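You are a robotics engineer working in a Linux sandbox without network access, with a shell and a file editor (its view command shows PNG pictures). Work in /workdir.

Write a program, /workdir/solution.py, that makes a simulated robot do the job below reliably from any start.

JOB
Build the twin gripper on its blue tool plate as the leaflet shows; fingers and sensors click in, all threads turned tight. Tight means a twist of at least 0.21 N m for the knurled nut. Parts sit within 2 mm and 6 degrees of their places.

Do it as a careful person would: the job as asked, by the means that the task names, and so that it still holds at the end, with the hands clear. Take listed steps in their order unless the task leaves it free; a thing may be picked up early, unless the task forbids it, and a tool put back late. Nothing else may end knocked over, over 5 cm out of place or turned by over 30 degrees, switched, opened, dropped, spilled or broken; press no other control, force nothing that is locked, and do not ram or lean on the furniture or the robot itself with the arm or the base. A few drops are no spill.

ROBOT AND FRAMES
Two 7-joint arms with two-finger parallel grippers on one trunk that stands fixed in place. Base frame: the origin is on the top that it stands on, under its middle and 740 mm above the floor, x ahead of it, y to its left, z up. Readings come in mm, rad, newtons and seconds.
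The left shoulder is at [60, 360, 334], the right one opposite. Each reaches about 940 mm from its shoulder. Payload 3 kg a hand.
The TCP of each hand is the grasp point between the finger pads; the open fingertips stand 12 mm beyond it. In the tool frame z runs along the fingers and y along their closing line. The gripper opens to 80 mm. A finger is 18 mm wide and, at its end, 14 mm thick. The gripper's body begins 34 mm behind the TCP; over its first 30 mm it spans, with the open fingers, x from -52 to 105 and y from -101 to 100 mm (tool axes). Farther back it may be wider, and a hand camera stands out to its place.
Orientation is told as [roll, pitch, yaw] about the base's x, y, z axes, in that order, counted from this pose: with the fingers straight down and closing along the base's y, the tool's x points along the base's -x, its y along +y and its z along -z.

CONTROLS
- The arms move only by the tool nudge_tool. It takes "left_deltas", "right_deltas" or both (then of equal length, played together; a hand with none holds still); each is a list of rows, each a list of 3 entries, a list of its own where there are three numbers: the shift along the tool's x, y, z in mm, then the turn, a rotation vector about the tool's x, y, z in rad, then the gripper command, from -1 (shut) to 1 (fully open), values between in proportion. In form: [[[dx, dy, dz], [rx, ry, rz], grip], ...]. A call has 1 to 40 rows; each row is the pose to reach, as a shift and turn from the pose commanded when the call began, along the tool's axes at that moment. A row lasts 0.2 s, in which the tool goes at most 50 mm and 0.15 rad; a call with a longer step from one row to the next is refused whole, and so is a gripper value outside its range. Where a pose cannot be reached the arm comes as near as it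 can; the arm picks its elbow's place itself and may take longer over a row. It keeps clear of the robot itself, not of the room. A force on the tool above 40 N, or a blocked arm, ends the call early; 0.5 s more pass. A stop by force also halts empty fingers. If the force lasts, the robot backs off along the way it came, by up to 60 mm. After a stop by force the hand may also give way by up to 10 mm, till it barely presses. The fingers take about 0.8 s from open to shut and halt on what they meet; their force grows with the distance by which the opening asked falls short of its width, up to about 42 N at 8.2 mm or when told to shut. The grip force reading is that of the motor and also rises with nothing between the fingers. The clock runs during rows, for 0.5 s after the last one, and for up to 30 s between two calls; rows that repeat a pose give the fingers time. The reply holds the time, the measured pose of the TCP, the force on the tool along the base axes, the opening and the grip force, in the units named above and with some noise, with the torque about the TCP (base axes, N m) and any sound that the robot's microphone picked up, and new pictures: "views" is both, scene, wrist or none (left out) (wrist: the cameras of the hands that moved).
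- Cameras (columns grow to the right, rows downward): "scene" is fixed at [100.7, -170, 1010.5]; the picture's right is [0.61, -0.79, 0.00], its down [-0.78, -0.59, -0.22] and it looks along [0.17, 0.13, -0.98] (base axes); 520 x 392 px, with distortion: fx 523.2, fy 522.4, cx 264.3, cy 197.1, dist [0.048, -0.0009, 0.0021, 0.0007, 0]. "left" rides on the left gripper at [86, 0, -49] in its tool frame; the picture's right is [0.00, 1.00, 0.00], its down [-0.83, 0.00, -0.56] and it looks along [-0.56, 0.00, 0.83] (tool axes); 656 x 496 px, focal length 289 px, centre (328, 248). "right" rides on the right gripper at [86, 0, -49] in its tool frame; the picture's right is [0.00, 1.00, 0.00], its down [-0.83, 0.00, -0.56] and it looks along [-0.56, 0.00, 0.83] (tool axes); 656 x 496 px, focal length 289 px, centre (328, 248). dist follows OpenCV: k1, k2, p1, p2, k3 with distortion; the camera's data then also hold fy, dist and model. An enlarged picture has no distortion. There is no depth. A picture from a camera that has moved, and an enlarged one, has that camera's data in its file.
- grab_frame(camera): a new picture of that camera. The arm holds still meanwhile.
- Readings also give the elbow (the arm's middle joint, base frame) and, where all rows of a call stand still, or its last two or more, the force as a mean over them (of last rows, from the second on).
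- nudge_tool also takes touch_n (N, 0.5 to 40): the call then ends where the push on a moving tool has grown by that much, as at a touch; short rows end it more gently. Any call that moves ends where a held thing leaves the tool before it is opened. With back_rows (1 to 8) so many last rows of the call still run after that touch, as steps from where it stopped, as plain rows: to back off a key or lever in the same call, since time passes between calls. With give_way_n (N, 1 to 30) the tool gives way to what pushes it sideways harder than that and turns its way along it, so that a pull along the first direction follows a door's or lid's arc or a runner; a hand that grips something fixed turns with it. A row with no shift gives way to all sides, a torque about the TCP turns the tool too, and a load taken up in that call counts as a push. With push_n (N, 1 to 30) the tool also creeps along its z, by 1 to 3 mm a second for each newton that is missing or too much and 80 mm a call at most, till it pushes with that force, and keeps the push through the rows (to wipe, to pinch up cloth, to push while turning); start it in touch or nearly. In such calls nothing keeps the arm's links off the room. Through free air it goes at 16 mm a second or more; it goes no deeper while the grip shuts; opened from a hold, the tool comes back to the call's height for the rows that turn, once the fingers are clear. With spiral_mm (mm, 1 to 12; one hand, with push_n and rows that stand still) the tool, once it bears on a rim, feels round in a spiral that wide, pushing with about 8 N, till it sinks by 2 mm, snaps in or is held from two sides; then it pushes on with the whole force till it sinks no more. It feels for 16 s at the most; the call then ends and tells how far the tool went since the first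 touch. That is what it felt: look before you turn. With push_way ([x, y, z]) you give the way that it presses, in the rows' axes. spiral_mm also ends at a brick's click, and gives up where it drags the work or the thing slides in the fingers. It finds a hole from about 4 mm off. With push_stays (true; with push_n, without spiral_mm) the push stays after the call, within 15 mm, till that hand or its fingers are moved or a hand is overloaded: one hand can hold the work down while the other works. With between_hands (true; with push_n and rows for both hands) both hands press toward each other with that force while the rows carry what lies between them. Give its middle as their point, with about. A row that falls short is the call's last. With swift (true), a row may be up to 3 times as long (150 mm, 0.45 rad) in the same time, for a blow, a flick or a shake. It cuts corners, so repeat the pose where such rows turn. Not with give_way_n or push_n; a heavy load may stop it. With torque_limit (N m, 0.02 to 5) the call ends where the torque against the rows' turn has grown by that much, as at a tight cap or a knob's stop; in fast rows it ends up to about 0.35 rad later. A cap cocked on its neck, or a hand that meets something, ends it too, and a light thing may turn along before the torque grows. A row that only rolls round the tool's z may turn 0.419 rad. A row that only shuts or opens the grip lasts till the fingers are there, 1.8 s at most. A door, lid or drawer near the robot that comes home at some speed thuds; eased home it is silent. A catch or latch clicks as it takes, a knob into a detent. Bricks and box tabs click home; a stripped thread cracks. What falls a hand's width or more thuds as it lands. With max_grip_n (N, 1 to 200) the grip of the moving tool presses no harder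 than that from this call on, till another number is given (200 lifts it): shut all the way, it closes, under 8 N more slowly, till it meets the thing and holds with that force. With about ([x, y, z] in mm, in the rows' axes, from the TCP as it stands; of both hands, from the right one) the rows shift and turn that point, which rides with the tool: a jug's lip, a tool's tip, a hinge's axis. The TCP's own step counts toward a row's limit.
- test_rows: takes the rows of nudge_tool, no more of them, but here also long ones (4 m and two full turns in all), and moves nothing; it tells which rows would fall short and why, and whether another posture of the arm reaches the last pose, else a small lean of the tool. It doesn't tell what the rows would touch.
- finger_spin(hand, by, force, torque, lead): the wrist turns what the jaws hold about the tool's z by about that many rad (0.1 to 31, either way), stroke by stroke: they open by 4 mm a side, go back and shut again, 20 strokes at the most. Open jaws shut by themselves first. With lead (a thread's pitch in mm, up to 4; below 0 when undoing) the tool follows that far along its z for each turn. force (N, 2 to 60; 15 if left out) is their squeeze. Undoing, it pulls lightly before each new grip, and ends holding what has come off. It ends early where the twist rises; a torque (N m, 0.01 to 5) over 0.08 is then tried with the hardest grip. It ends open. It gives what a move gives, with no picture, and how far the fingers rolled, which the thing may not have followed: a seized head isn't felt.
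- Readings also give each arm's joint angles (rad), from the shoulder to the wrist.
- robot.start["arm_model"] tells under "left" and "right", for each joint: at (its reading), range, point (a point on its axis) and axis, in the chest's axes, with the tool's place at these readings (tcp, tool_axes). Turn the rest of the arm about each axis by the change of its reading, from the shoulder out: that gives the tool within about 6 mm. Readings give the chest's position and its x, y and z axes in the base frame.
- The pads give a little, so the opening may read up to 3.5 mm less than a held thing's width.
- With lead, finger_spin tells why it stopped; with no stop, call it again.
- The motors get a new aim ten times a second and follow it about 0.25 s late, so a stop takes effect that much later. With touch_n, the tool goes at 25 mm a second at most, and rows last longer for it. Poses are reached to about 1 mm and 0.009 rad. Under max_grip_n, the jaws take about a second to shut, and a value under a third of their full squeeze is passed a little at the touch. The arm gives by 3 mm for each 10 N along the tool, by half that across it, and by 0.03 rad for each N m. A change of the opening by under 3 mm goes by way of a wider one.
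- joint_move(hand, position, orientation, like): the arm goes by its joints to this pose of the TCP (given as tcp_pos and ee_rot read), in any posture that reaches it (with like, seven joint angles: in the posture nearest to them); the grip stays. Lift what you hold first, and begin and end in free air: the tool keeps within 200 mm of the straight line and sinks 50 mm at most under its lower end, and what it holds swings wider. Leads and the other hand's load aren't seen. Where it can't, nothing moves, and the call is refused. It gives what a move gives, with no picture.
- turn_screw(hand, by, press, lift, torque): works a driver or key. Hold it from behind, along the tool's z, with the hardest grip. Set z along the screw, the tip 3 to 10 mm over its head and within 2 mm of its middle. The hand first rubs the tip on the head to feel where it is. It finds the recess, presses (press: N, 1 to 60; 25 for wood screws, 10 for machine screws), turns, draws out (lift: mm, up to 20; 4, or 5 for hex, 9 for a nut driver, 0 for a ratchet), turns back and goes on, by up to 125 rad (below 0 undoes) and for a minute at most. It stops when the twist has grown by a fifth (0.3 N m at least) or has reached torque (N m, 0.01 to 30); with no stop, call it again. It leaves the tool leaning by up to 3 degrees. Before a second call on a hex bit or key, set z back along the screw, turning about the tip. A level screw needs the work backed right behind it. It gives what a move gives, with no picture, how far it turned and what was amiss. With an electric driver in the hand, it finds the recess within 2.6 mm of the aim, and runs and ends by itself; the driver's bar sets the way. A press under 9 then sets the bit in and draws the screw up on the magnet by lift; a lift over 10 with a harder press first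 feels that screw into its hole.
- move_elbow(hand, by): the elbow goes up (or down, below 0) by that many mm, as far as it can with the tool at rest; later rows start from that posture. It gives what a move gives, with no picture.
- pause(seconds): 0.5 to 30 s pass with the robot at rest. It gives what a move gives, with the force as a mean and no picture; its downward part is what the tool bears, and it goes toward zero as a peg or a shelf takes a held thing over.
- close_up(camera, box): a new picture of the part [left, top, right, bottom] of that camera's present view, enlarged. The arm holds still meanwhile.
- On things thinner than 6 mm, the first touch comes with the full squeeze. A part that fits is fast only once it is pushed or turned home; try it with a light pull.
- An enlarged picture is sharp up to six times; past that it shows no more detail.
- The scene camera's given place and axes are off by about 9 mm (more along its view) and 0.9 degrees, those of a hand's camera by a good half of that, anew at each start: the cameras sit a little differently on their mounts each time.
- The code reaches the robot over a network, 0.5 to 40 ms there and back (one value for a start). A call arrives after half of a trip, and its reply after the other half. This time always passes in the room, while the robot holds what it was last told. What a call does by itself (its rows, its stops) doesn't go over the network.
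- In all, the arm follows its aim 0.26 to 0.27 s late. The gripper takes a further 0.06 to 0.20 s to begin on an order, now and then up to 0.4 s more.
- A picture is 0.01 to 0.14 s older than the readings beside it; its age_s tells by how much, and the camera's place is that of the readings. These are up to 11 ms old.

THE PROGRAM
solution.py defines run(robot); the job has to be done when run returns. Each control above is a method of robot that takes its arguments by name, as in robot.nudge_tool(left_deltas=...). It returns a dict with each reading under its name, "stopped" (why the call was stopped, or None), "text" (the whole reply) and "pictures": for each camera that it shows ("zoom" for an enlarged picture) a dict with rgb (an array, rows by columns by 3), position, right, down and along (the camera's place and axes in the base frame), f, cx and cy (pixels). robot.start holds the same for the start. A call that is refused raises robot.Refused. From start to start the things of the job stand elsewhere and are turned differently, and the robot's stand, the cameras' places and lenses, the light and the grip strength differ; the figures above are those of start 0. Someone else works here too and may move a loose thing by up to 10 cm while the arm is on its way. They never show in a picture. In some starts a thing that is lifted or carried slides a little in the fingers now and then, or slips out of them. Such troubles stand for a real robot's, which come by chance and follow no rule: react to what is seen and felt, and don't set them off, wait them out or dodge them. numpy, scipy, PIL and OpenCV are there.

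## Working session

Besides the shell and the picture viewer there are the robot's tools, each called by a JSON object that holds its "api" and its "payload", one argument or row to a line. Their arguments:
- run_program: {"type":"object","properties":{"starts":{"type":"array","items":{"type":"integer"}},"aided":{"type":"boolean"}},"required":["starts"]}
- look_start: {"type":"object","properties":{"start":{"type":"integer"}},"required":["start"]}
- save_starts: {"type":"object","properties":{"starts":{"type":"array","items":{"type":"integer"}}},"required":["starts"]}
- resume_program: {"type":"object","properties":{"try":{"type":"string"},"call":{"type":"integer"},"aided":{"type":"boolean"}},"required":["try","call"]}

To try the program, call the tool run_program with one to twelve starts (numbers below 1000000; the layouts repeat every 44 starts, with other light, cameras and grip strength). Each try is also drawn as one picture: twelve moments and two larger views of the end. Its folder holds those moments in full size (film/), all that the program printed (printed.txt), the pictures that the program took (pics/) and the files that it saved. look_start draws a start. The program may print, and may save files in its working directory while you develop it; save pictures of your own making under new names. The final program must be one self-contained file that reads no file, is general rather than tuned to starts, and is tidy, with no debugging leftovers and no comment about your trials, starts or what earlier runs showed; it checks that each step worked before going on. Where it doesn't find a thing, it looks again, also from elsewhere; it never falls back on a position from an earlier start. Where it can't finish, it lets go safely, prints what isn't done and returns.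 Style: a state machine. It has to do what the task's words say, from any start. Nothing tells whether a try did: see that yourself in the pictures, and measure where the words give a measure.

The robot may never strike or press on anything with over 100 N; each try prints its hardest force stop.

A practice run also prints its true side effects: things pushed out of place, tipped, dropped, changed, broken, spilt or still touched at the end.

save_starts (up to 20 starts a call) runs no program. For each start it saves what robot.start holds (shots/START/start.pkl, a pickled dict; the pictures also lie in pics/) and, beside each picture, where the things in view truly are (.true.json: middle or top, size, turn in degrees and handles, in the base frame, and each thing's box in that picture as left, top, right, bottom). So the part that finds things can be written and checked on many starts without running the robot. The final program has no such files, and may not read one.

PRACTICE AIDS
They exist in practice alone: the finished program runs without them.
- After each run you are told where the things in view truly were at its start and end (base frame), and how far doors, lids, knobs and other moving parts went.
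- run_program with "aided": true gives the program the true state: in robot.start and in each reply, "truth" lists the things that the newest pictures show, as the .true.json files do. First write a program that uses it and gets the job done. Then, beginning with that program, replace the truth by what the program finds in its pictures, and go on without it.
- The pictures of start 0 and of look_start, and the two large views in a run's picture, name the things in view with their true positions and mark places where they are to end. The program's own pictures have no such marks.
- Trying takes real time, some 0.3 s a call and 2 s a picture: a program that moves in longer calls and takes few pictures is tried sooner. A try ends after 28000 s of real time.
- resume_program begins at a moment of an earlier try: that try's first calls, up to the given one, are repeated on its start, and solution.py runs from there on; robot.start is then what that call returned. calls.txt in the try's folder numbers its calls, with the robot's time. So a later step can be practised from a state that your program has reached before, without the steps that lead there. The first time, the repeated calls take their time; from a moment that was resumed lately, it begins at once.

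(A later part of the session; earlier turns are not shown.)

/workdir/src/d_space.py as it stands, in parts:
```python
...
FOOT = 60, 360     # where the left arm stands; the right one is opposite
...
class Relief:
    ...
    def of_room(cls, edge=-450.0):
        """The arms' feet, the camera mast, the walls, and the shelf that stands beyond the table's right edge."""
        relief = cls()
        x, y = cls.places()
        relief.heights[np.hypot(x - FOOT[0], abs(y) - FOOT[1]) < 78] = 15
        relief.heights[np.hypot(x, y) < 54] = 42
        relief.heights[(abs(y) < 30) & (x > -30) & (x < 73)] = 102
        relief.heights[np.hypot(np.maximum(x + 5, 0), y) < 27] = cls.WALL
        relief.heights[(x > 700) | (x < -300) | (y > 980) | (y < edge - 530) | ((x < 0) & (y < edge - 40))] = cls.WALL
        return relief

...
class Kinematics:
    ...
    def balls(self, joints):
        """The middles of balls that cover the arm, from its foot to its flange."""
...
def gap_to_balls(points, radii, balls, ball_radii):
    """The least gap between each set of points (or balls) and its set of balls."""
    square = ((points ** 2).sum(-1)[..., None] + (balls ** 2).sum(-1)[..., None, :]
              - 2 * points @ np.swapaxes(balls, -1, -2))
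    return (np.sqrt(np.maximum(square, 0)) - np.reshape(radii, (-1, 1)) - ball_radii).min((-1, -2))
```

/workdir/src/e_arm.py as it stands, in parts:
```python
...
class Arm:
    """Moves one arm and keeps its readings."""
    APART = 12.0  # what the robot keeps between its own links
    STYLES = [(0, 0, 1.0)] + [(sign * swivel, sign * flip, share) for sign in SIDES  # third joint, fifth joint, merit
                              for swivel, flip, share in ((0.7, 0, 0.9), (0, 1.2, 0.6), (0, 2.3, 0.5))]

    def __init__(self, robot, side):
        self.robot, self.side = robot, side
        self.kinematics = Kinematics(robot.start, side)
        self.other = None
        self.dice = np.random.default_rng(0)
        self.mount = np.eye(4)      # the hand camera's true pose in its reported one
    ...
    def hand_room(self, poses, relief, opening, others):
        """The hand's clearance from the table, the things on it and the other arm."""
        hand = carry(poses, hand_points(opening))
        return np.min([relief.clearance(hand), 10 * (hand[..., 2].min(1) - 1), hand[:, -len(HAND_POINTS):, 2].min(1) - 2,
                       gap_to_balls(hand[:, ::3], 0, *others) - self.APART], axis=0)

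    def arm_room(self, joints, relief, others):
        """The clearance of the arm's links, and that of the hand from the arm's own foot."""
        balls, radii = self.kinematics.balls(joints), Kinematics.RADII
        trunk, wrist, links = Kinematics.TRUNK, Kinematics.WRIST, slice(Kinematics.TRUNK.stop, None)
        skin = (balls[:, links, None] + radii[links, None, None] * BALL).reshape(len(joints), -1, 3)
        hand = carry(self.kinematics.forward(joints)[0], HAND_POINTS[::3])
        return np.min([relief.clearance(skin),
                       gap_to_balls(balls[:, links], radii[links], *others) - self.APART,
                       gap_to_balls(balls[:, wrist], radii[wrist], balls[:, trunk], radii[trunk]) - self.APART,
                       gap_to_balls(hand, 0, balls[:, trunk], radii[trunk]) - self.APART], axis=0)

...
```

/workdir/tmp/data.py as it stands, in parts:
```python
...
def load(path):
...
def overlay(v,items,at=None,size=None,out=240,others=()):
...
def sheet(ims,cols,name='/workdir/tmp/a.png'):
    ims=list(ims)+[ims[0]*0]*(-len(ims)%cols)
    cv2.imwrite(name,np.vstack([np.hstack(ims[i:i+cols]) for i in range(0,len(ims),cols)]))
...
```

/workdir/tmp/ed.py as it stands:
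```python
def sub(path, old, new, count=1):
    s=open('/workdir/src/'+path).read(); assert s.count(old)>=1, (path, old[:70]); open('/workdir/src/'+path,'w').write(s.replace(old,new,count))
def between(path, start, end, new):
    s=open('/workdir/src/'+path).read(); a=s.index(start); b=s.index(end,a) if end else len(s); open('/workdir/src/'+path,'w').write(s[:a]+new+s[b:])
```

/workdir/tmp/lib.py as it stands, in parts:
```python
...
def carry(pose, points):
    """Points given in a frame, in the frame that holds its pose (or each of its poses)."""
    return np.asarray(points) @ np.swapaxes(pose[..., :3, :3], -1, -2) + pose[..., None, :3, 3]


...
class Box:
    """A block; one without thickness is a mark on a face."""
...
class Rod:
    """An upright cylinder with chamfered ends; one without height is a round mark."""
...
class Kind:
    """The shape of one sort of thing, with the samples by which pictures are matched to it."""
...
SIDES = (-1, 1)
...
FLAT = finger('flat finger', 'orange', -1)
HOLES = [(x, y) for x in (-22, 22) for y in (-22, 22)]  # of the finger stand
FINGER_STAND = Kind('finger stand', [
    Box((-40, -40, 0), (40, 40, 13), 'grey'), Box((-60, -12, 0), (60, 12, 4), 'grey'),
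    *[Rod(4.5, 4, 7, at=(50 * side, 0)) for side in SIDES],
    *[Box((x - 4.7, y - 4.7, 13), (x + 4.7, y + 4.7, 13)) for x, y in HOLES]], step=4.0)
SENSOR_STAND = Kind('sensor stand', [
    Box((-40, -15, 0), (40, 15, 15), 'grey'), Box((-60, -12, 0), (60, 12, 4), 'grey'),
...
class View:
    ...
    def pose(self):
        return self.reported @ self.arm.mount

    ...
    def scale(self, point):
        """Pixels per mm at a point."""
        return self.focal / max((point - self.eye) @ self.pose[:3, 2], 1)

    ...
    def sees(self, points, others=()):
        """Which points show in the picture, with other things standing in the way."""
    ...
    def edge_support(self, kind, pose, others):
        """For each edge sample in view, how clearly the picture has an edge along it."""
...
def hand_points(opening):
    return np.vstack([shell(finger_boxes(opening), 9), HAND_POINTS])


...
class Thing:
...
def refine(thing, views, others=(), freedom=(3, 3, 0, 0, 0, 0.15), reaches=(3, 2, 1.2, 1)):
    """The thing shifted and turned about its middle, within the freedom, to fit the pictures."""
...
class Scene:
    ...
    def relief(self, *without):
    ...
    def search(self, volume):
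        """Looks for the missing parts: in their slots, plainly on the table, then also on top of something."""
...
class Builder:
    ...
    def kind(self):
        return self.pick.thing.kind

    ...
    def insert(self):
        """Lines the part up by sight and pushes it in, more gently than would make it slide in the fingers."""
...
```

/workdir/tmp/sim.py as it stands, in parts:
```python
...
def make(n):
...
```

```bash
cd /workdir/tmp; cat > marg2.py <<'E'
from sim import *
import re,collections
out,start=pickle.load(open('/workdir/runs/025_start0/out.pkl','rb'))
hp=hand_points(30); res=collections.defaultdict(list)
for tag,side,poses,txt,J in out:
    m=re.search(r'\(row (\d+): ([^;]*);',txt)
    if not m: res[tag].append('free '+str(poses[-1][:3,3].round())); continue
    i=int(m[1])-2
    if i<0: continue
    p=poses[i]; h=carry(p,hp); c=(0,0) if tag=='mast' else (60,-360); d=np.linalg.norm(h[:,:2]-c,axis=1); k=d.argmin()
    low=h[:,2]<150; kl=np.where(low,d,1e9).argmin()
    v=p[:2,3]-c
    res[tag].append(f"b{np.arctan2(v[1],v[0]):.1f} r{np.linalg.norm(v):.0f} z{p[2,3]:.0f} t{p[2,2]:.1f} {m[2][-9:]} {h[k].round().astype(int)} d{d[k]:.0f}"+(f" low d{d[kl]:.0f}" if kl!=k and low.any() else ''))
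for t,l in res.items():
    print(t); l=sorted(l,key=lambda s:(s.split()[0],s.split()[2] if len(s.split())>2 else ''))
    for i in range(0,len(l),3): print(' | '.join(l[i:i+3]))
E
python marg2.py
```

```text
mast
b-0.6 r110 z110 t-1.0 ot's body [  4  -4 221] d6 low d6 | b-0.6 r75 z15 t-1.0 ot's body [ 18  -6 175] d19 low d19 | b-0.6 r85 z15 t-1.0 ot's body [ 28 -11  97] d30
b-0.6 r80 z15 t-1.0 ot's body [ 22  -1 175] d22 low d22 | b-0.6 r140 z15 t-1.0 ot's body [ 29 -21 126] d36 | b-0.6 r105 z15 t-1.0 ot's body [30 11 97] d32
b-0.6 r100 z170 t-1.0 ot's body [ -4   2 281] d4 | b-0.6 r75 z50 t-1.0 ot's body [ 18  -6 210] d19 low d32 | b-0.6 r75 z50 t-1.0 ot's body [ 20  -5 132] d21
b-0.6 r75 z50 t-1.0 ot's body [ 18   2 210] d18 low d26 | b-0.6 r130 z50 t-1.0 ot's body [ 21 -15 161] d26 low d26 | b-0.6 r70 z50 t-1.0 ot's body [  9 -17 210] d19 low d21
b-1.1 r90 z110 t-1.0 ot's body [-15 -24 221] d28 low d28 | b-1.1 r90 z170 t-1.0 ot's body [-15 -24 281] d28 | b0.0 r110 z110 t-1.0 ot's body [ -2   0 192] d2 low d89
b0.0 r70 z110 t-1.0 ot's body [  0  -4 218] d4 low d14 | b0.0 r65 z110 t-1.0 ot's body [ 11  -5 270] d12 low d13 | b0.0 r65 z110 t-1.0 ot's body [ 11   5 270] d12 low d13
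b0.0 r140 z15 t-1.0 ot's body [28  0 97] d28 | b0.0 r125 z15 t-1.0 ot's body [ 25  -7 175] d26 low d26 | b0.0 r85 z15 t-1.0 ot's body [32  6 97] d33
b0.0 r125 z15 t-1.0 ot's body [ 24  34 126] d42 | b0.0 r105 z15 t-1.0 ot's body [ 16 -27 126] d32 | b0.0 r95 z170 t-1.0 ot's body [  6   0 219] d6
b0.0 r125 z50 t-1.0 ot's body [ 13   0 132] d13 | b0.0 r105 z50 t-1.0 ot's body [  5  -7 210] d9 low d32 | b0.0 r75 z50 t-1.0 ot's body [ 22  -6 132] d23
b0.0 r105 z50 t-1.0 ot's body [ 16  27 161] d32 low d32 | b0.0 r105 z50 t-1.0 ot's body [ 16 -27 161] d32 low d32 | b0.5 r65 z110 t-1.0 ot's body [ 13   1 270] d13 low d36
b0.5 r110 z110 t-1.0 ot's body [  3   7 221] d7 low d7 | b0.5 r110 z110 t-1.0 ot's body [  3   7 221] d7 low d7 | b0.5 r95 z15 t-1.0 ot's body [ 5 32 97] d32
b0.5 r145 z15 t-1.0 ot's body [ 34  24 126] d41 | b0.5 r85 z15 t-1.0 ot's body [ 31   4 175] d31 low d31 | b0.5 r85 z15 t-1.0 ot's body [ 14  25 175] d29 low d29
b0.5 r135 z15 t-1.0 ot's body [ 25  19 126] d31 | b0.5 r65 z170 t-1.0 ot's body [ 13   1 330] d13 | b0.5 r95 z170 t-1.0 ot's body [  2   6 330] d6
b0.5 r95 z170 t-1.0 ot's body [  2   7 205] d7 | b0.5 r70 z50 t-1.0 ot's body [ 17   3 210] d18 low d24 | b0.5 r135 z50 t-1.0 ot's body [ 25  19 161] d31 low d31
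b0.5 r80 z50 t-1.0 ot's body [ 26   2 210] d26 low d27 | b0.5 r75 z50 t-1.0 ot's body [  6  20 210] d21 low d24 | b0.5 r130 z50 t-1.0 ot's body [ 21  16 161] d26 low d26
free [ 50. -34. 110.] | free [ 50. -34. 170.] | free [ 50. -34. 110.]
free [ 50. -34. 170.] | free [ 50. -34. 110.] | free [ 50. -34. 170.]
free [ 50. -34. 110.] | free [ 50. -34. 170.] | free [ 53.  29. 110.]
free [ 53.  29. 170.] | free [ 53.  29. 110.] | free [ 53.  29. 170.]
free [ 60.   0. 170.] | free [ 60.   0. 110.] | free [ 60.   0. 170.]
free [ 60.   0. 170.] | free [ 60.   0. 170.]
foot
b0.3 r174 z110 t-1.0 other arm [ 114 -323  192] d66 low d145 | b0.3 r190 z110 t-1.0 ot's body [ 152 -361  221] d92 low d92 | b0.3 r198 z110 t-1.0 ot's body [ 145 -323  221] d93 low d93
b0.3 r210 z15 t-1.0 ot's body [ 149 -312   97] d101 | b0.3 r194 z15 t-1.0 ot's body [ 156 -360  126] d96 | b0.3 r202 z15 t-1.0 ot's body [ 149 -321  126] d97
b0.3 r144 z40 t-0.8 ot's body [ 141 -314  149] d93 | b0.3 r144 z40 t-0.8 ot's body [ 153 -361  133] d93 | b0.3 r152 z40 t-0.8 ot's body [ 146 -322  135] d94
b0.3 r210 z60 t-1.0 ot's body [ 149 -312  142] d101 | b0.3 r194 z60 t-1.0 ot's body [ 156 -360  171] d96 low d96 | b0.3 r202 z60 t-1.0 ot's body [ 149 -321  171] d97 low d97
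b0.3 r210 z80 t-1.0 ot's body [ 149 -312  162] d101 low d101 | b0.3 r194 z80 t-1.0 ot's body [ 156 -360  191] d96 low d96 | b0.3 r202 z80 t-1.0 ot's body [ 149 -321  191] d97 low d97
b0.3 r202 z95 t-1.0 ot's body [ 141 -314  177] d93 low d93 | b0.3 r194 z95 t-1.0 ot's body [ 156 -360  206] d96 low d96 | b0.3 r202 z95 t-1.0 ot's body [ 149 -321  206] d97 low d97
b0.9 r178 z110 t-1.0 ot's body [ 150 -325  221] d96 low d96 | b0.9 r202 z110 t-1.0 ot's body [ 126 -289  221] d96 low d96 | b0.9 r154 z110 t-1.0 ot's body [ 112 -283  270] d92 low d100
b0.9 r178 z15 t-1.0 ot's body [ 150 -325  126] d96 | b0.9 r206 z15 t-1.0 ot's body [ 128 -286  126] d100 | b0.9 r154 z15 t-1.0 ot's body [ 112 -283  175] d92 low d92
b0.9 r132 z40 t-0.8 ot's body [ 149 -326  128] d95 | b0.9 r156 z40 t-0.8 ot's body [ 126 -288  135] d98 | b0.9 r128 z40 t-0.8 ot's body [ 108 -270   47] d102
b0.9 r178 z60 t-1.0 ot's body [ 150 -325  171] d96 low d96 | b0.9 r206 z60 t-1.0 ot's body [ 128 -286  171] d100 low d100 | b0.9 r154 z60 t-1.0 ot's body [ 112 -283  220] d92 low d100
b0.9 r178 z80 t-1.0 ot's body [ 150 -325  191] d96 low d96 | b0.9 r206 z80 t-1.0 ot's body [ 128 -286  191] d100 low d100 | b0.9 r154 z80 t-1.0 ot's body [ 112 -283  240] d92 low d100
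b0.9 r178 z95 t-1.0 ot's body [ 150 -325  206] d96 low d96 | b0.9 r206 z95 t-1.0 ot's body [ 128 -286  206] d100 low d100 | b0.9 r154 z95 t-1.0 ot's body [ 112 -283  255] d92 low d100
b1.4 r202 z110 t-1.0 ot's body [  73 -265  221] d96 low d96 | b1.4 r174 z110 t-1.0 ot's body [  30 -276  221] d89 low d89 | b1.4 r158 z110 t-1.0 other arm [  69 -257  192] d103 low d135
b1.4 r206 z15 t-1.0 ot's body [  74 -261  126] d100 | b1.4 r178 z15 t-1.0 ot's body [  30 -272  126] d93 | b1.4 r154 z15 t-1.0 ot's body [  68 -261   97] d99
b1.4 r152 z40 t-0.8 ot's body [  73 -267  135] d93 | b1.4 r116 z40 t-0.8 ot's body [  64 -260   38] d100 | b1.4 r202 z60 t-1.0 ot's body [  73 -265  171] d96 low d96
b1.4 r178 z60 t-1.0 ot's body [  30 -272  171] d93 low d93 | b1.4 r154 z60 t-1.0 ot's body [  68 -261  142] d99 | b1.4 r202 z80 t-1.0 ot's body [  73 -265  191] d96 low d96
b1.4 r178 z80 t-1.0 ot's body [  30 -272  191] d93 low d93 | b1.4 r154 z80 t-1.0 other arm [  68 -261  162] d99 low d99 | b1.4 r202 z95 t-1.0 ot's body [  73 -265  206] d96 low d96
b1.4 r178 z95 t-1.0 ot's body [  30 -272  206] d93 low d93 | b1.4 r154 z95 t-1.0 other arm [  68 -261  177] d99 low d99
own
b0.2 r174 z40 t-0.9 ot's body [ 146 -334  129] d90 | b0.2 r162 z40 t-0.9 ot's body [ 139 -290  108] d105 | b0.2 r174 z40 t-0.9 ot's body [ 151 -355  113] d92
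b0.2 r170 z40 t-0.9 shoulder) [ 195 -340  103] d137 | b0.2 r158 z40 t-0.9 shoulder) [ 135 -291  108] d102 | b0.2 r174 z40 t-0.9 ot's body [ 151 -355  113] d92
b0.9 r154 z40 t-0.9 shoulder) [ 148 -327  109] d94 | b0.9 r178 z40 t-0.9 ot's body [ 120 -289  129] d93 | b0.9 r174 z40 t-0.9 ot's body [ 102 -277  113] d93
b0.9 r158 z40 t-0.9 shoulder) [ 150 -324  109] d97 | b0.9 r194 z40 t-0.9 shoulder) [ 152 -228  103] d161 | b0.9 r174 z40 t-0.9 ot's body [ 102 -277  113] d93
```

```bash
cd /workdir; python - <<'E'
import sys; sys.path.insert(0,'tmp')
from ed import *
sub('d_space.py','''        relief.heights[np.hypot(x - FOOT[0], abs(y) - FOOT[1]) < 78] = 15
''','''        relief.heights[np.hypot(x - FOOT[0], abs(y) - FOOT[1]) < 99] = 225
''')
sub('d_space.py',"np.hypot(np.maximum(x + 5, 0), y) < 27]","np.hypot(np.maximum(x + 5, 0), y) < 38]")
sub('e_arm.py',"    APART = 12.0  # what the robot keeps between its own links\n","    APART = 22.0  # what the robot keeps between its own links; half of it for the hand\n")
sub('e_arm.py',"gap_to_balls(hand[:, ::3], 0, *others) - self.APART]","gap_to_balls(hand[:, ::3], 0, *others) - self.APART / 2]")
sub('e_arm.py',"gap_to_balls(balls[:, wrist], radii[wrist], balls[:, trunk], radii[trunk]) - self.APART,","gap_to_balls(balls[:, wrist], radii[wrist], balls[:, trunk], radii[trunk]) - self.APART / 2,")
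sub('e_arm.py',"gap_to_balls(hand, 0, balls[:, trunk], radii[trunk]) - self.APART]","gap_to_balls(hand, 0, balls[:, trunk], radii[trunk]) - self.APART / 2]")
E
grep -n "PLAN\|!!\|LOST" runs/022_start14/log.txt | cut -c1-190 | tail -42
```

```text
10:   PLAN right centring bush at [468. 163.   9.] up1.0 lean 0 w12 open 25 m0.70 q[ 0.9  0.6 -0.   1.8 -0.   0.7 -0.9] -> the centring bush on the left m0.42 stroke 0 cpu 35
12:   !! approach: no free way for the right arm
15:   PLAN right centring bush at [468. 163.   9.] up1.0 lean 0 w12 open 25 m0.62 q[ 1.4  0.7 -0.5  1.7  0.5  0.8 -1.2] -> the centring bush on the left m0.42 stroke 0 cpu 8
17:   !! approach: no free way for the right arm
20:   PLAN right centring bush at [468. 163.   9.] up1.0 lean 0 w12 open 25 m0.63 q[ 0.5  0.7  0.5  1.7 -0.5  0.8 -0.6] -> the centring bush on the left m0.42 stroke 0 cpu 8
22:   !! approach: no free way for the right arm
25:   PLAN left centring bush at [468. 163.   9.] up1.0 lean 0 w12 open 25 m0.59 q[ 0.5  0.2 -0.   2.6 -0.   0.4 -0.9] -> the centring bush on the left m0.42 stroke 0 cpu 8
46:   PLAN left centring bush at [540. 188.  10.] up1.0 lean 0 w12 open 25 m0.31 q[ 0.3  0.3 -0.   2.4 -0.   0.5  0.1] -> the centring bush on the right m0.42 stroke 0 cpu 6
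79:   PLAN right gripper body at [160. 115.  29.] up1.0 lean 0 w46 open 59 m0.51 q[ 0.7  0.2  0.6  2.5 -0.2  0.5 -0.3] -> the gripper body on the left m0.96 stroke 0 cpu 17
100:   PLAN left gripper body at [138. -13.  29.] up1.0 lean 30 w28 open 41 m0.43 q[ 1.  -0.1  0.4  2.8  1.5  0.4  0.8] -> the gripper body on the right m0.84 stroke 0 cpu 5
119:   PLAN right knurled nut at [367. 164.   8.] up1.0 lean 0 w28 open 41 m0.99 q[ 1.   0.5 -0.   2.  -0.   0.6 -0.5] -> the knurled nut on the left m0.36 stroke 60 cpu 4
210:   PLAN left knurled nut at [464. 106.   8.] up1.0 lean 0 w28 open 41 m0.97 q[ 0.6  0.3 -0.   2.5 -0.   0.4  0.6] -> the knurled nut on the right m0.36 stroke 60 cpu 2
293:   PLAN left sleeve sensor at [ 171. -218.   29.] up1.0 lean 0 w14 open 27 m0.99 q[ 1.4  0.4  0.   2.1 -0.   0.6 -1.2] -> the sleeve sensor on the left m0.63 stroke 0 cpu 4
315:   PLAN left sleeve sensor at [ 125. -136.   29.] up1.0 lean 0 w14 open 27 m0.42 q[ 0.4  0.4  1.   2.4 -0.6  0.6 -3.4] -> the sleeve sensor on the right m0.63 stroke 0 cpu 3
337:   PLAN right flat finger at [264.  94.  26.] up1.0 lean 0 w16 open 29 m0.99 q[ 1.1  0.2 -0.   2.4 -0.   0.5 -1.5] -> the flat finger on the left m0.91 stroke 0 cpu 5
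356:   PLAN left vee finger at [214. -53.  26.] up1.0 lean 0 w16 open 29 m0.71 q[ 1.2  0.1 -0.   2.6 -0.   0.5 -1.2] -> the vee finger on the right m1.00 stroke 0 cpu 3
384:   PLAN left flat finger at [ 115. -220.   26.] up1.0 lean 8 w8 open 21 m0.53 q[ 0.8  0.5  0.6  2.1 -0.3  0.5 -0.7] -> stand m1.00 stroke 0 cpu 47
387:   LOST flat finger [ 114. -220.   26.] true [115.0, -220.0, 27.0] tilt 0
388:   !! grip: the fingers did not reach the flat finger
395:   PLAN left flat finger at [ 115. -219.   26.] up1.0 lean 23 w8 open 21 m0.51 q[ 1.1  0.4  0.4  2.2  0.6  0.3 -1.4] -> stand m1.00 stroke 0 cpu 33
432:   !! insert: the flat finger does not go in
469:   !! insert: the flat finger does not go in
506:   !! insert: the flat finger does not go in
543:   !! insert: the flat finger does not go in
580:   !! insert: the flat finger does not go in
617:   !! insert: the flat finger does not go in
654:   !! insert: the flat finger does not go in
691:   !! insert: the flat finger does not go in
728:   !! insert: the flat finger does not go in
765:   !! insert: the flat finger does not go in
802:   !! insert: the flat finger does not go in
839:   !! insert: the flat finger does not go in
876:   !! insert: the flat finger does not go in
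895:   PLAN left flat finger at [ 273. -223.   33.] up1.0 lean 0 w16 open 29 m0.97 q[ 1.2  0.5  0.   1.9 -0.   0.7 -0.3] -> the flat finger on the right m0.36 stroke 0 cpu 1
920:   PLAN right vee finger at [ 373. -196.    8.] up0.0 lean 68 w16 open 40 m0.02 q[ 0.4  0.2  0.1  2.5  0.2  0.8 -2.9] -> stand m0.66 stroke 0 cpu 63
940:   PLAN left vee finger at [ 273. -267.   39.] up1.0 lean 0 w16 open 29 m0.98 q[ 1.2  0.6  0.   1.8 -0.   0.8 -1.9] -> the vee finger on the left m0.32 stroke 0 cpu 1
942:   !! approach: no free way for the left arm
945:   PLAN left vee finger at [ 273. -267.   39.] up1.0 lean 0 w16 open 29 m0.89 q[ 0.8  0.7  0.5  1.8 -0.5  0.8 -1.6] -> the vee finger on the left m0.32 stroke 0 cpu 1
947:   !! approach: no free way for the left arm
950:   PLAN left vee finger at [ 273. -267.   39.] up1.0 lean 0 w16 open 29 m0.96 q[ 1.2  0.6  0.   1.8 -0.   0.8  1.2] -> the vee finger on the left m0.12 stroke 0 cpu 1
```

```bash
cd /workdir; sed -n '395,445p;870,897p' runs/022_start14/log.txt | cut -c1-170; echo; grep -n "PLAN\|!!\|LOST" runs/022_start5/log.txt | cut -c1-170 | awk -F: '{k=$2$3$4; if(k!=p)print; p=k}' | tail -22
```

```text
   PLAN left flat finger at [ 115. -219.   26.] up1.0 lean 23 w8 open 21 m0.51 q[ 1.1  0.4  0.4  2.2  0.6  0.3 -1.4] -> stand m1.00 stroke 0 cpu 33
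== approach call 401 t=986 real=1726
== grip call 410 t=1031 real=1755
== deliver call 415 t=1042 real=1763
== insert call 416 t=1044 real=1766
      hold [-1.1 -0.3  0.4  0.  -0.1 -0. ] s=0.87 true-est [0.4 0.3 0.3] tilt 0
      stand d [2.4 0.2] -0.0 r=0.86
   mv#417  part-place [-0.2  0.2 17.3] F [-0.6 -0.5 -0.9] w7.6 sq31 
      hold [-1.2 -0.3  0.5  0.  -0.2 -0. ] s=0.89 true-est [1.2 0.5 0.3] tilt 0
      stand d [1.6 0.8] 1.0 r=0.75
   mv#419  part-place [ 0.1  0.2 12.3] F [-0.4 -0.7 -0.6] w7.6 sq31 
   mv#420 touch10 part-place [ 1.6 -0.2 10.7] F [1.9 0.2 0.3] w7.6 sq31 row 9 (left): touch was asked; the commanded pose 
   mv#421  part-place [-0.5  0.1 15.3] F [-0.6 -0.3  0.9] w7.6 sq31 
== insert call 422 t=1052 real=1781
      hold [-1.  -0.4  0.4  0.1 -0.1 -0. ] s=0.86 true-est [1.  0.2 0.2] tilt 0
      stand d [0.4 0.1] 0.2 r=0.73
   mv#423  part-place [ 0.3 -0.1 12.4] F [-0.3 -0.1 -0.3] w7.6 sq31 
   mv#424 touch10 part-place [ 0.6 -0.5 12.2] F [0.7 0.2 0.4] w7.6 sq31 row 8 (left): touch was asked; the commanded pose 
   mv#425  part-place [ 0.  -0.2 15.7] F [0.8 1.  0.7] w7.6 sq31 
== insert call 426 t=1057 real=1790
      hold [-1.  -0.5  0.4  0.1 -0.1 -0. ] s=0.85 true-est [ 0.3 -0.1 -0.2] tilt 1
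      stand d [-0.2 -0.2] -0.1 r=0.74
   mv#427  part-place [ 1.2 -1.3 12. ] F [ 0.4  0.8 -0.7] w7.6 sq31 
   mv#428 touch10 part-place [ 1.6 -1.2 11.5] F [0.3 0.6 0.4] w7.6 sq31 row 8 (left): touch was asked; the commanded pose 
   mv#429  part-place [ 0.7 -1.1 16. ] F [ 0.2  0.5 -0.7] w7.6 sq31 
== insert call 430 t=1062 real=1797
      hold [-1.  -0.5  0.4  0.1 -0.1 -0. ] s=0.84 true-est [ 0.6  0.1 -0.5] tilt 0
      stand d [-0.1  0.1] -0.0 r=0.73
   mv#431  part-place [ 0.4  0.9 12.2] F [ 0.  -0.8  0. ] w7.6 sq31 
   mv#432 touch10 part-place [ 2.9  0.7 10.4] F [ 1.  -0.8  0.3] w7.6 sq32 row 10 (left): touch was asked; the commanded pose
   mv#433  part-place [ 0.6  0.7 15.1] F [ 0.1  0.3 -0.1] w7.6 sq32 
== insert call 434 t=1068 real=1806
      hold [-0.9 -0.4  0.4  0.1 -0.1 -0. ] s=0.86 true-est [0.7 0.1 0.5] tilt 0
      stand d [-0.2  0.2] 0.1 r=0.73
   mv#435  part-place [-1.1  0.4 12.4] F [ 0.6 -0.7 -0.2] w7.6 sq31 
   mv#436 touch10 part-place [-0.6 -0.1 12.2] F [ 0.3 -0.2  0.4] w7.6 sq31 row 7 (left): touch was asked; the commanded pose 
   mv#437  part-place [-0.7 -0.1 15.7] F [ 0.8 -0.1 -0.2] w7.6 sq31 
   !! insert: the flat finger does not go in
== recover call 438 t=1074 real=1816
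== choose call 440 t=1076 real=1821
== deliver call 440 t=1076 real=1824
== insert call 442 t=1084 real=1834
      hold [-0.3 -0.4 -0.4  0.1 -1.1 -0.1] s=0.80 true-est [-0.2  0.8 -1. ] tilt 0
      stand d [-2.8 -0.1] -1.3 r=0.79
   mv#443  part-place [ 0.   0.2 16.5] F [ 0.3 -0.4  0.2] w7.6 sq31 
      hold [-0.3 -0.5 -0.4  0.1 -1.3 -0.1] s=0.76 true-est [-0.3  0.9 -0. ] tilt 1
      stand d [ 0.2 -0.5] 0.4 r=0.68
   mv#445  part-place [ 0.5  0.5 12.6] F [ 0.9 -0.8  0.1] w7.6 sq31 
   mv#446 touch10 part-place [ 0.4 -0.2 12.2] F [ 0.1 -0.7  1.6] w7.6 sq32 row 8 (left): touch was asked; the commanded pose 
   mv#447  part-place [-0.9  1.  15.3] F [-0.9  0.4 -0.7] w7.6 sq31 
== insert call 448 t=1091 real=1848
== insert call 749 t=1529 real=2491
      hold [-1.  -0.2  0.4 -0.  -0.1 -0. ] s=0.83 true-est [-0.9  1.  -0.6] tilt 1
      stand d [-0.4  0.1] 0.0 r=0.70
   mv#750  part-place [-1.8  0.2 11.6] F [-0.1 -0.5  0.7] w7.5 sq31 
   mv#751 touch10 part-place [-1.4  0.2 11. ] F [-0.8 -0.5  1.5] w7.5 sq31 row 9 (left): touch was asked; the commanded pose 
   mv#752  part-place [-1.4  0.2 15.7] F [0.4 0.2 0.4] w7.5 sq31 
   !! insert: the flat finger does not go in
== recover call 753 t=1534 real=2498
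== choose call 755 t=1537 real=2501
== deliver call 755 t=1537 real=2503
== insert call 756 t=1545 real=2512
      hold [-0.9 -0.   0.4 -0.  -0.2  0. ] s=0.84 true-est [ 1.   0.3 -0.5] tilt 1
      stand d [ 2.3 -2. ] 0.2 r=0.86
   mv#757  part-place [-0.3 -0.6 17.1] F [-0.8  0.4  0.4] w7.5 sq31 
      hold [-0.6 -0.1  0.2 -0.  -0.1  0. ] s=0.79 true-est [0.6 0.2 0.3] tilt 1
      stand d [ 0.7 -0.3] -0.3 r=0.73
   mv#759  part-place [ 0.7  0.4 11.7] F [ 0.8 -0.8 -0.9] w7.5 sq31 
   mv#760 touch10 part-place [ 1.3 -0.7  3.3] F [ 2.4 -2.   0.3] w7.5 sq30 row 17 (left): touch was asked; the commanded pose
== release call 761 t=1554 real=2522
   mv#761  part-place [-0.6  0.8  3.3] F [ 0.  -0.2  0.6] w15.5 sq0 
   mv#762  tool [-23.1   0.2 -53.4   0.5   0.1   0. ] F [-0.2 -0.5 -0.4] w15.5 sq0 
== check call 763 t=1557 real=2524
      stand d [-0.8  0.2] 0.2 r=0.75
      seated flat finger dz 2.81 r=0.92 true [7.0, 60.0] yaw 90.0 off 1
== choose call 764 t=1557 real=2525
   PLAN left flat finger at [ 273. -223.   33.] up1.0 lean 0 w16 open 29 m0.97 q[ 1.2  0.5  0.   1.9 -0.   0.7 -0.3] -> the flat finger on the right m0.36 stroke 0 cpu 1
== approach call 764 t=1557 real=2526
== grip call 767 t=1564 real=2531

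356:   PLAN right sleeve sensor at [224. 144.  29.] up1.0 lean 0 w14 open 27 m1.00 q[ 1.3  0.3 -0.   2.3  0.   0.6 -0.8] -> the sleeve sensor on the right m0.63 stroke 0 
360:   !! deliver: stopped (right hand): the held thing left the tool; the commanded pose is now the measured one
367:   PLAN right sleeve sensor at [343.  57.   8.] up-0.0 lean 75 w14 open 38 m0.10 q[ 0.7  0.4  0.1  2.3  0.4  0.6 -2.3] -> [178. 152.] m0.74 stroke 0 cpu 11
378:   PLAN right sleeve sensor at [179. 152.  29.] up1.0 lean 0 w14 open 27 m0.86 q[ 0.8  0.3  0.6  2.3 -0.3  0.6 -3.1] -> the sleeve sensor on the right m0.63 stroke 0 
400:   PLAN left flat finger at [260. -57.  26.] up1.0 lean 0 w16 open 29 m0.98 q[ 1.1  0.2  0.   2.5 -0.   0.4 -1.6] -> the flat finger on the left m0.91 stroke 0 cpu 3
428:   PLAN left vee finger at [ 136. -254.   26.] up1.0 lean 0 w16 open 29 m0.51 q[ 1.4  0.5  0.   2.  -0.   0.7 -0.6] -> the vee finger on the right m0.91 stroke 0 cpu 
431:   LOST vee finger [ 136. -253.   26.] true [137.0, -253.0, 27.0] tilt 0
432:   !! grip: the fingers did not reach the vee finger
440:   PLAN left vee finger at [ 137. -254.   26.] up1.0 lean 0 w16 open 29 m0.46 q[ 0.9  0.6  0.5  1.9 -0.4  0.7 -0.4] -> the vee finger on the right m0.91 stroke 0 cpu 
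443:   LOST vee finger [ 136. -253.   26.] true [137.0, -253.0, 27.0] tilt 0
444:   !! grip: the fingers did not reach the vee finger
452:   PLAN right flat finger at [ 387. -395.   26.] up1.0 lean 0 w8 open 21 m0.37 q[-0.1 -0.2 -0.   2.9 -0.   0.4  0.5] -> the flat finger on the right m1.00 stroke 0 cp
471:   PLAN left vee finger at [ 137. -254.   26.] up1.0 lean 15 w16 open 29 m0.93 q[ 1.3  0.5  0.2  2.1  0.3  0.4 -0.9] -> stand m0.85 stroke 0 cpu 13
473:   !! approach: no free way for the left arm
476:   PLAN left vee finger at [ 137. -254.   26.] up1.0 lean 15 w16 open 29 m0.84 q[ 0.8  0.6  0.6  2.1 -0.3  0.4 -0.5] -> stand m0.85 stroke 0 cpu 16
478:   !! approach: no free way for the left arm
481:   PLAN left vee finger at [ 137. -254.   26.] up1.0 lean 30 w16 open 29 m0.59 q[ 0.9  0.5  0.5  2.2  0.7  0.2 -1.4] -> stand m1.00 stroke 0 cpu 13
518:   !! insert: the vee finger does not go in
563:   !! insert: the vee finger is not in the fingers
567:   !! find: no free way for the left arm
691:   !! not done: the vee finger on the left
692:   !! not done: the vee finger on the right
```

```bash
cd /workdir; grep -l "> stand" runs/02*/log.txt; ls runs/*/log.pkl | tr '\n' ' '; cat tmp/meas.py | head -40; python - <<'E'
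import json,glob
t=json.load(open('/workdir/shots/14/pics/000_scene.true.json')) if glob.glob('/workdir/shots/14/pics/000_scene.true.json') else None
print(glob.glob('/workdir/shots/14/**',recursive=True))
E
```

```text
runs/022_start1/log.txt
runs/022_start14/log.txt
runs/022_start2/log.txt
runs/022_start5/log.txt
runs/022_start6/log.txt
runs/007_start0/log.pkl runs/008_start0/log.pkl runs/009_start0/log.pkl runs/010_start0/log.pkl runs/013_start0/log.pkl runs/013_start19/log.pkl runs/013_start30/log.pkl runs/014_start12/log.pkl runs/014_start13/log.pkl runs/014_start16/log.pkl runs/014_start19/log.pkl runs/014_start21/log.pkl runs/014_start38/log.pkl runs/014_start4/log.pkl runs/014_start40/log.pkl runs/014_start46/log.pkl runs/014_start47/log.pkl runs/015_start12/log.pkl runs/016_start0/log.pkl runs/016_start12/log.pkl runs/016_start6/log.pkl runs/016_start8/log.pkl runs/022_start1/log.pkl runs/022_start2/log.pkl runs/022_start24/log.pkl runs/022_start26/log.pkl runs/022_start41/log.pkl runs/022_start42/log.pkl runs/022_start43/log.pkl runs/022_start7/log.pkl import numpy as np,cv2,pickle
from scipy.spatial.transform import Rotation as Rot
from scipy.optimize import least_squares
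from scipy.ndimage import map_coordinates
np.set_printoptions(suppress=True,precision=2,linewidth=200)
CAM_P=np.array([86.,0,-49.]); CAM_R=np.array([[0,1.,0],[-0.8282,0,-0.5605],[-0.5605,0,0.8282]]).T
def cam(pic,cal):
    R=np.array([pic['right'],pic['down'],pic['along']]).T; u,_,v=np.linalg.svd(R); R=u@v
    return R@Rot.from_rotvec(cal[3:6]).as_matrix(), pic['position']+R@cal[:3]
def proj(pic,cal,P):
    R,t=cam(pic,cal); d=(P-t)@R
    return d[:,:2]/d[:,2:]*pic['f']+[pic['cx']+cal[6],pic['cy']+cal[7]]
def place(x,P):
    c,s=np.cos(x[2]),np.sin(x[2]); return P@np.array([[c,s,0],[-s,c,0],[0,0,1]])+[x[0],x[1],0]
def line(a,b,n=12):
    a,b=np.array(a,float),np.array(b,float); t=np.linspace(.1,.9,n)[:,None]; return np.hstack([a+(b-a)*t,np.tile((b-a)/np.linalg.norm(b-a),(n,1))])
def rect(x0,x1,y0,y1,z,n=12):
    c=[(x0,y0,z),(x1,y0,z),(x1,y1,z),(x0,y1,z)]; return np.vstack([line(c[i],c[(i+1)%4],n) for i in range(4)])
def circ(x,y,z,r,n=24):
    a=np.arange(n)*2*np.pi/n; return np.c_[x+r*np.cos(a),y+r*np.sin(a),a*0+z,-np.sin(a),np.cos(a),a*0]
def search(pic,u,nrm,w):
    im=cv2.GaussianBlur(np.sqrt(pic['rgb'].astype('f4')),(0,0),0.8); s=np.arange(-w,w+.01,.5)
    g=(u[:,None]+nrm[:,None]*s[:,None]).astype('f4'); pr=cv2.remap(im,g[...,0],g[...,1],cv2.INTER_LINEAR,borderMode=cv2.BORDER_REPLICATE)
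    d=np.linalg.norm(pr[:,2:]-pr[:,:-2],axis=2); k=np.argmax((d*np.exp(-(s[1:-1]/w)**2))[:,1:-1],1)+1; i=np.arange(len(u))
    a,b,c=d[i,k-1],d[i,k],d[i,k+1]; o=np.clip(.5*(a-c)/(a-2*b+c-1e-9),-1,1)
    ok=(b>.25)&(u>3).all(1)&(u<[652,492]).all(1)
    return u+nrm*(s[1:-1][k]+.5*o)[:,None],ok
def fit(pics,model,x0,widths,prior=None):
    # model(x,i)-> cal, world samples
    x=np.array(x0,float)
    for w in widths:
        M=[]
        for i,p in enumerate(pics):
            cal,P,T=model(x,i); u=proj(p,cal,P); t=proj(p,cal,P+.1*T)-u; t/=np.linalg.norm(t,axis=1)[:,None]; n=t[:,::-1]*[1,-1]
            M.append((*search(p,u,n,w),n))
        def res(x):
            r=[]
            for i,p in enumerate(pics):
                cal,P,T=model(x,i); v,ok,n=M[i]; r.append((((proj(p,cal,P)-v)*n).sum(1))[ok])
            return np.concatenate(r+([prior(x)] if prior else []))
['/workdir/shots/14/', '/workdir/shots/14/start.pkl', '/workdir/shots/14/pics', '/workdir/shots/14/pics/000_scene.png', '/workdir/shots/14/pics/000_left.json', '/workdir/shots/14/pics/000_left.png', '/workdir/shots/14/pics/000_scene.json', '/workdir/shots/14/pics/000_scene.true.json', '/workdir/shots/14/pics/000_right.true.json', '/workdir/shots/14/pics/000_right.png', '/workdir/shots/14/pics/000_left.true.json', '/workdir/shots/14/pics/000_right.json']
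```

```bash
cd /workdir; grep -n -A22 "> stand" runs/022_start1/log.txt | cut -c1-150 | head -50; cd tmp; cat > st.py <<'E'
from sim import *
ims=[]
for run in ('022_start1','022_start2'):
    arms,views,T=load(run); M=pickle.load(open(f'/workdir/runs/{run}/mounts.pkl','rb'))
    for s,m in M.items(): arms[s].mount=m
    _,S=make(f'/workdir/runs/{run}/scene.pkl'); st=[s for s in S.stands if s.kind is FINGER_STAND][0]
    near=sorted([v for v in views if v.arm.side in M and v.sees(carry(st.pose,st.kind.coarse)).mean()>.6],key=lambda v:-v.scale(st.middle))
    print(run,st.pose[:3,3],[(v.n,v.tag,round(v.scale(st.middle),1)) for v in near[:12]])
    for v in near[:1]+near[3:4]+near[6:7]: ims.append(overlay(v,[(st.kind,st.pose)],st.middle,130,400))
sheet(ims,3)
E
python st.py
```

```text
419:   PLAN right vee finger at [ 226. -300.    8.] up0.0 lean 68 w16 open 40 m0.01 q[ 1.1  0.2 -0.1  2.8  2.6 -0.5 -0.2] -> stand m0.99 stroke 0 cpu 
420-== approach call 401 t=1050 real=2055
421-   !! approach: no free way for the right arm
422-== recover call 427 t=1100 real=2092
423-== choose call 429 t=1102 real=2094
424:   PLAN right vee finger at [ 226. -300.    8.] up0.0 lean 75 w16 open 40 m0.01 q[ 0.7  0.2  0.2  2.8  2.6 -0.4 -0.2] -> stand m0.45 stroke 0 cpu 
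425-== approach call 429 t=1102 real=2122
426-   !! approach: no free way for the right arm
427-== recover call 453 t=1152 real=2154
428-== choose call 455 t=1155 real=2156
429-   PLAN left vee finger at [ 226. -300.    8.] up0.0 lean 68 w16 open 40 m0.03 q[ 1.2  0.6  0.1  2.1  0.2  0.1 -0.4] -> [ 426. -258.] m0.08 stroke
430-== approach call 455 t=1155 real=2193
431-   !! approach: no free way for the left arm
432-== recover call 482 t=1213 real=2237
433-== choose call 483 t=1214 real=2238
434-   PLAN left vee finger at [ 226. -300.    8.] up0.0 lean 68 w16 open 40 m0.02 q[ 1.5  0.6 -0.1  2.   0.7  0.2 -0.8] -> [ 426. -258.] m0.08 stroke
435-== approach call 483 t=1214 real=2278
436-   !! approach: no free way for the left arm
437-== recover call 504 t=1257 real=2314
438-== choose call 505 t=1259 real=2315
439-   PLAN left vee finger at [ 226. -300.    8.] up0.0 lean 68 w16 open 40 m0.02 q[ 0.9  0.6  0.4  2.  -0.5  0.1  0.1] -> [ 426. -258.] m0.08 stroke
440-== approach call 505 t=1259 real=2352
441-   !! approach: no free way for the left arm
442-== recover call 528 t=1305 real=2381
443-== choose call 529 t=1306 real=2382
444:   PLAN right vee finger at [ 226. -300.    8.] up0.0 lean 68 w16 open 40 m0.00 q[ 1.1  0.2 -0.1  2.8  2.6 -0.5 -0.2] -> stand m0.99 stroke 0 cpu 
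445-== approach call 529 t=1306 real=2410
446-   !! approach: no free way for the right arm
447-== recover call 556 t=1368 real=2450
448-== choose call 558 t=1371 real=2452
449-   PLAN right vee finger at [ 226. -300.    8.] up0.0 lean 112 w16 open 29 m0.02 q[-0.5  0.2  0.2  2.8 -2.6 -0.4 -2.9] -> [405. 137.] m0.78 stroke
450-== approach call 558 t=1371 real=2479
451-   !! approach: no free way for the right arm
452-== recover call 581 t=1425 real=2512
453-== choose call 583 t=1427 real=2513
454:   PLAN right vee finger at [ 226. -300.    8.] up0.0 lean 75 w16 open 40 m0.00 q[ 0.7  0.2  0.2  2.8  2.6 -0.4 -0.2] -> stand m0.45 stroke 0 cpu 
455-== approach call 583 t=1427 real=2537
456-   !! approach: no free way for the right arm
457-== recover call 606 t=1477 real=2566
458-== choose call 608 t=1480 real=2567
459-   PLAN left vee finger at [ 226. -300.    8.] up0.0 lean 68 w16 open 40 m0.01 q[ 1.2  0.6  0.1  2.1  0.2  0.1 -0.4] -> [ 426. -258.] m0.08 stroke
460-== approach call 608 t=1480 real=2606
461-   !! approach: no free way for the left arm
462-== recover call 611 t=1518 real=2623
463-== choose call 612 t=1520 real=2624
464-   PLAN left vee finger at [ 226. -300.    8.] up0.0 lean 68 w16 open 40 m0.01 q[ 1.5  0.6 -0.1  2.   0.7  0.2 -0.8] -> [ 426. -258.] m0.08 stroke
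465-== approach call 612 t=1520 real=2665
466-   !! approach: no free way for the left arm
467-== recover call 614 t=1553 real=2682
468-== choose call 615 t=1554 real=2683
022_start1 [ 296.2  -345.09    0.  ] [(315, 'approach', np.float64(1.6)), (348, 'approach', np.float64(1.5)), (379, 'approach', np.float64(1.4)), (192, 'approach', np.float64(1.4)), (287, 'find', np.float64(1.2)), (285, 'find', np.float64(1.1)), (328, 'insert', np.float64(1.1)), (332, 'insert', np.float64(1.1)), (336, 'insert', np.float64(1.1)), (340, 'insert', np.float64(1.1)), (324, 'insert', np.float64(1.0)), (109, 'drag', np.float64(1.0))]
022_start2 [ 295.57 -245.16    0.  ] [(433, 'insert', np.float64(1.8)), (429, 'insert', np.float64(1.8)), (425, 'insert', np.float64(1.7)), (447, 'approach', np.float64(1.7)), (37, 'calibrate', np.float64(1.7)), (146, 'check', np.float64(1.6)), (44, 'approach', np.float64(1.6)), (469, 'inspect', np.float64(1.5)), (416, 'approach', np.float64(1.5)), (139, 'insert', np.float64(1.5)), (410, 'check', np.float64(1.4)), (369, 'check', np.float64(1.4))]
```

View /workdir/tmp/a.png

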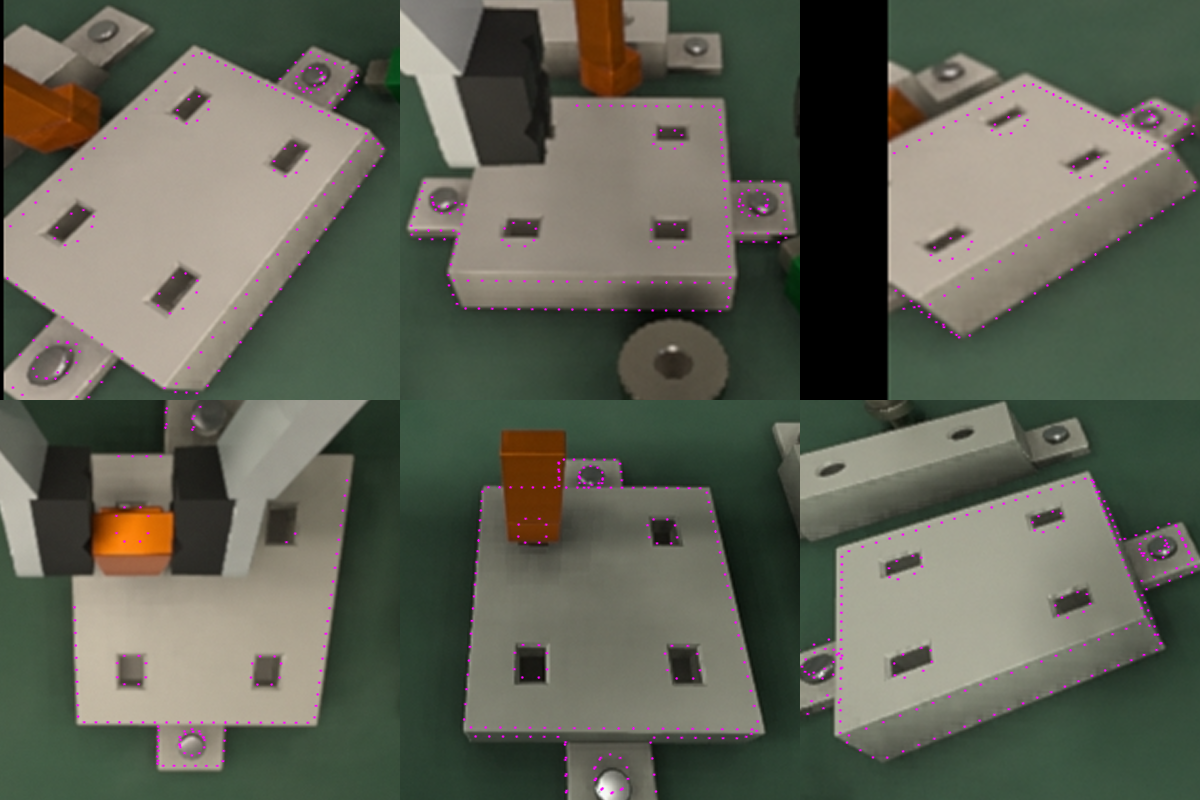

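```bash
cd /workdir/tmp; cat > st2.py <<'E'
from sim import *
sets=[]
for run in ('022_start1','022_start2','022_start24'):
    arms,views,T=load(run); M=pickle.load(open(f'/workdir/runs/{run}/mounts.pkl','rb'))
    for s,m in M.items(): arms[s].mount=m
    _,S=make(f'/workdir/runs/{run}/scene.pkl')
    d={}
    for st in S.stands:
        near=sorted([v for v in views if v.arm.side in M and v.tag!='insert' and v.sees(carry(st.pose,st.kind.coarse)).mean()>.6],key=lambda v:-v.scale(st.middle))[:6]
        d[st.kind.name]=(st.pose,near)
    sets.append(d); del views
def fs(p): return Kind('f',[Box((-p['a'],-p['a'],0),(p['a'],p['a'],p['h']),'grey'),Box((-p['t'],-p['w'],0),(p['t'],p['w'],p['th']),'grey'),*[Rod(p['r'],p['th'],p['sh'],at=(p['sx']*s,0)) for s in SIDES],*[Box((x*p['hx']-p['hw'],y*p['hx']-p['hw'],p['h']),(x*p['hx']+p['hw'],y*p['hx']+p['hw'],p['h'])) for x in SIDES for y in SIDES]],step=2.5)
def ss(p): return Kind('s',[Box((-p['a'],-p['b'],0),(p['a'],p['b'],p['h']),'grey'),Box((-p['t'],-p['w'],0),(p['t'],p['w'],p['th']),'grey'),*[Rod(p['r'],p['th'],p['sh'],at=(p['sx']*s,0)) for s in SIDES],*[Rod(p['hw'],p['h'],p['h'],at=(p['hx']*s,0)) for s in SIDES]],step=2.5)
for name,mk,p in (('finger stand',fs,dict(h=16,a=40,t=60,w=12,th=4,r=4.5,sh=7,sx=50,hx=22,hw=5.)),('sensor stand',ss,dict(h=16,a=40,b=15,t=60,w=12,th=4,r=4.5,sh=7,sx=50,hx=22,hw=4.3))):
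    for it in range(2):
        k=mk(p); data=[(refine(Thing(k,d[name][0]),d[name][1]),d[name][1]) for d in sets if name in d]
        print(name,[round(t.rating,2) for t,_ in data])
        def score(p):
            k=mk(p); return np.mean([v.edge_support(k,t.pose,()).mean() for t,vs in data for v in vs])
        for key in p:
            c=[p[key]+d for d in (-1.2,-.6,0,.6,1.2)]; s=np.array([score({**p,key:x}) for x in c]); w=np.exp((s-s.max())/(0.25*(s.max()-s.min()))); p[key]=round(float((w*c).sum()/w.sum()),1)
        print(p)
E
time python st2.py
```

```text
finger stand [0.88, 0.86, 0.89]
{'h': 15.7, 'a': 40.1, 't': 60.8, 'w': 11.4, 'th': 3.4, 'r': 4.9, 'sh': 6.2, 'sx': 50.8, 'hx': 22.0, 'hw': 4.6}
finger stand [0.9, 0.89, 0.91]
{'h': 15.6, 'a': 40.2, 't': 61.4, 'w': 11.5, 'th': 3.4, 'r': 5.0, 'sh': 5.7, 'sx': 51.5, 'hx': 22.0, 'hw': 4.4}
sensor stand [0.84, 0.86, 0.88]
{'h': 15.6, 'a': 39.8, 'b': 14.9, 't': 60.8, 'w': 11.6, 'th': 3.4, 'r': 5.0, 'sh': 6.4, 'sx': 50.8, 'hx': 21.9, 'hw': 4.7}
sensor stand [0.87, 0.88, 0.91]
{'h': 15.5, 'a': 40.0, 'b': 15.0, 't': 61.4, 'w': 11.8, 'th': 3.2, 'r': 4.9, 'sh': 6.2, 'sx': 51.5, 'hx': 21.9, 'hw': 4.7}
real	0m9.386s
user	0m8.966s
sys	0m0.608s
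```

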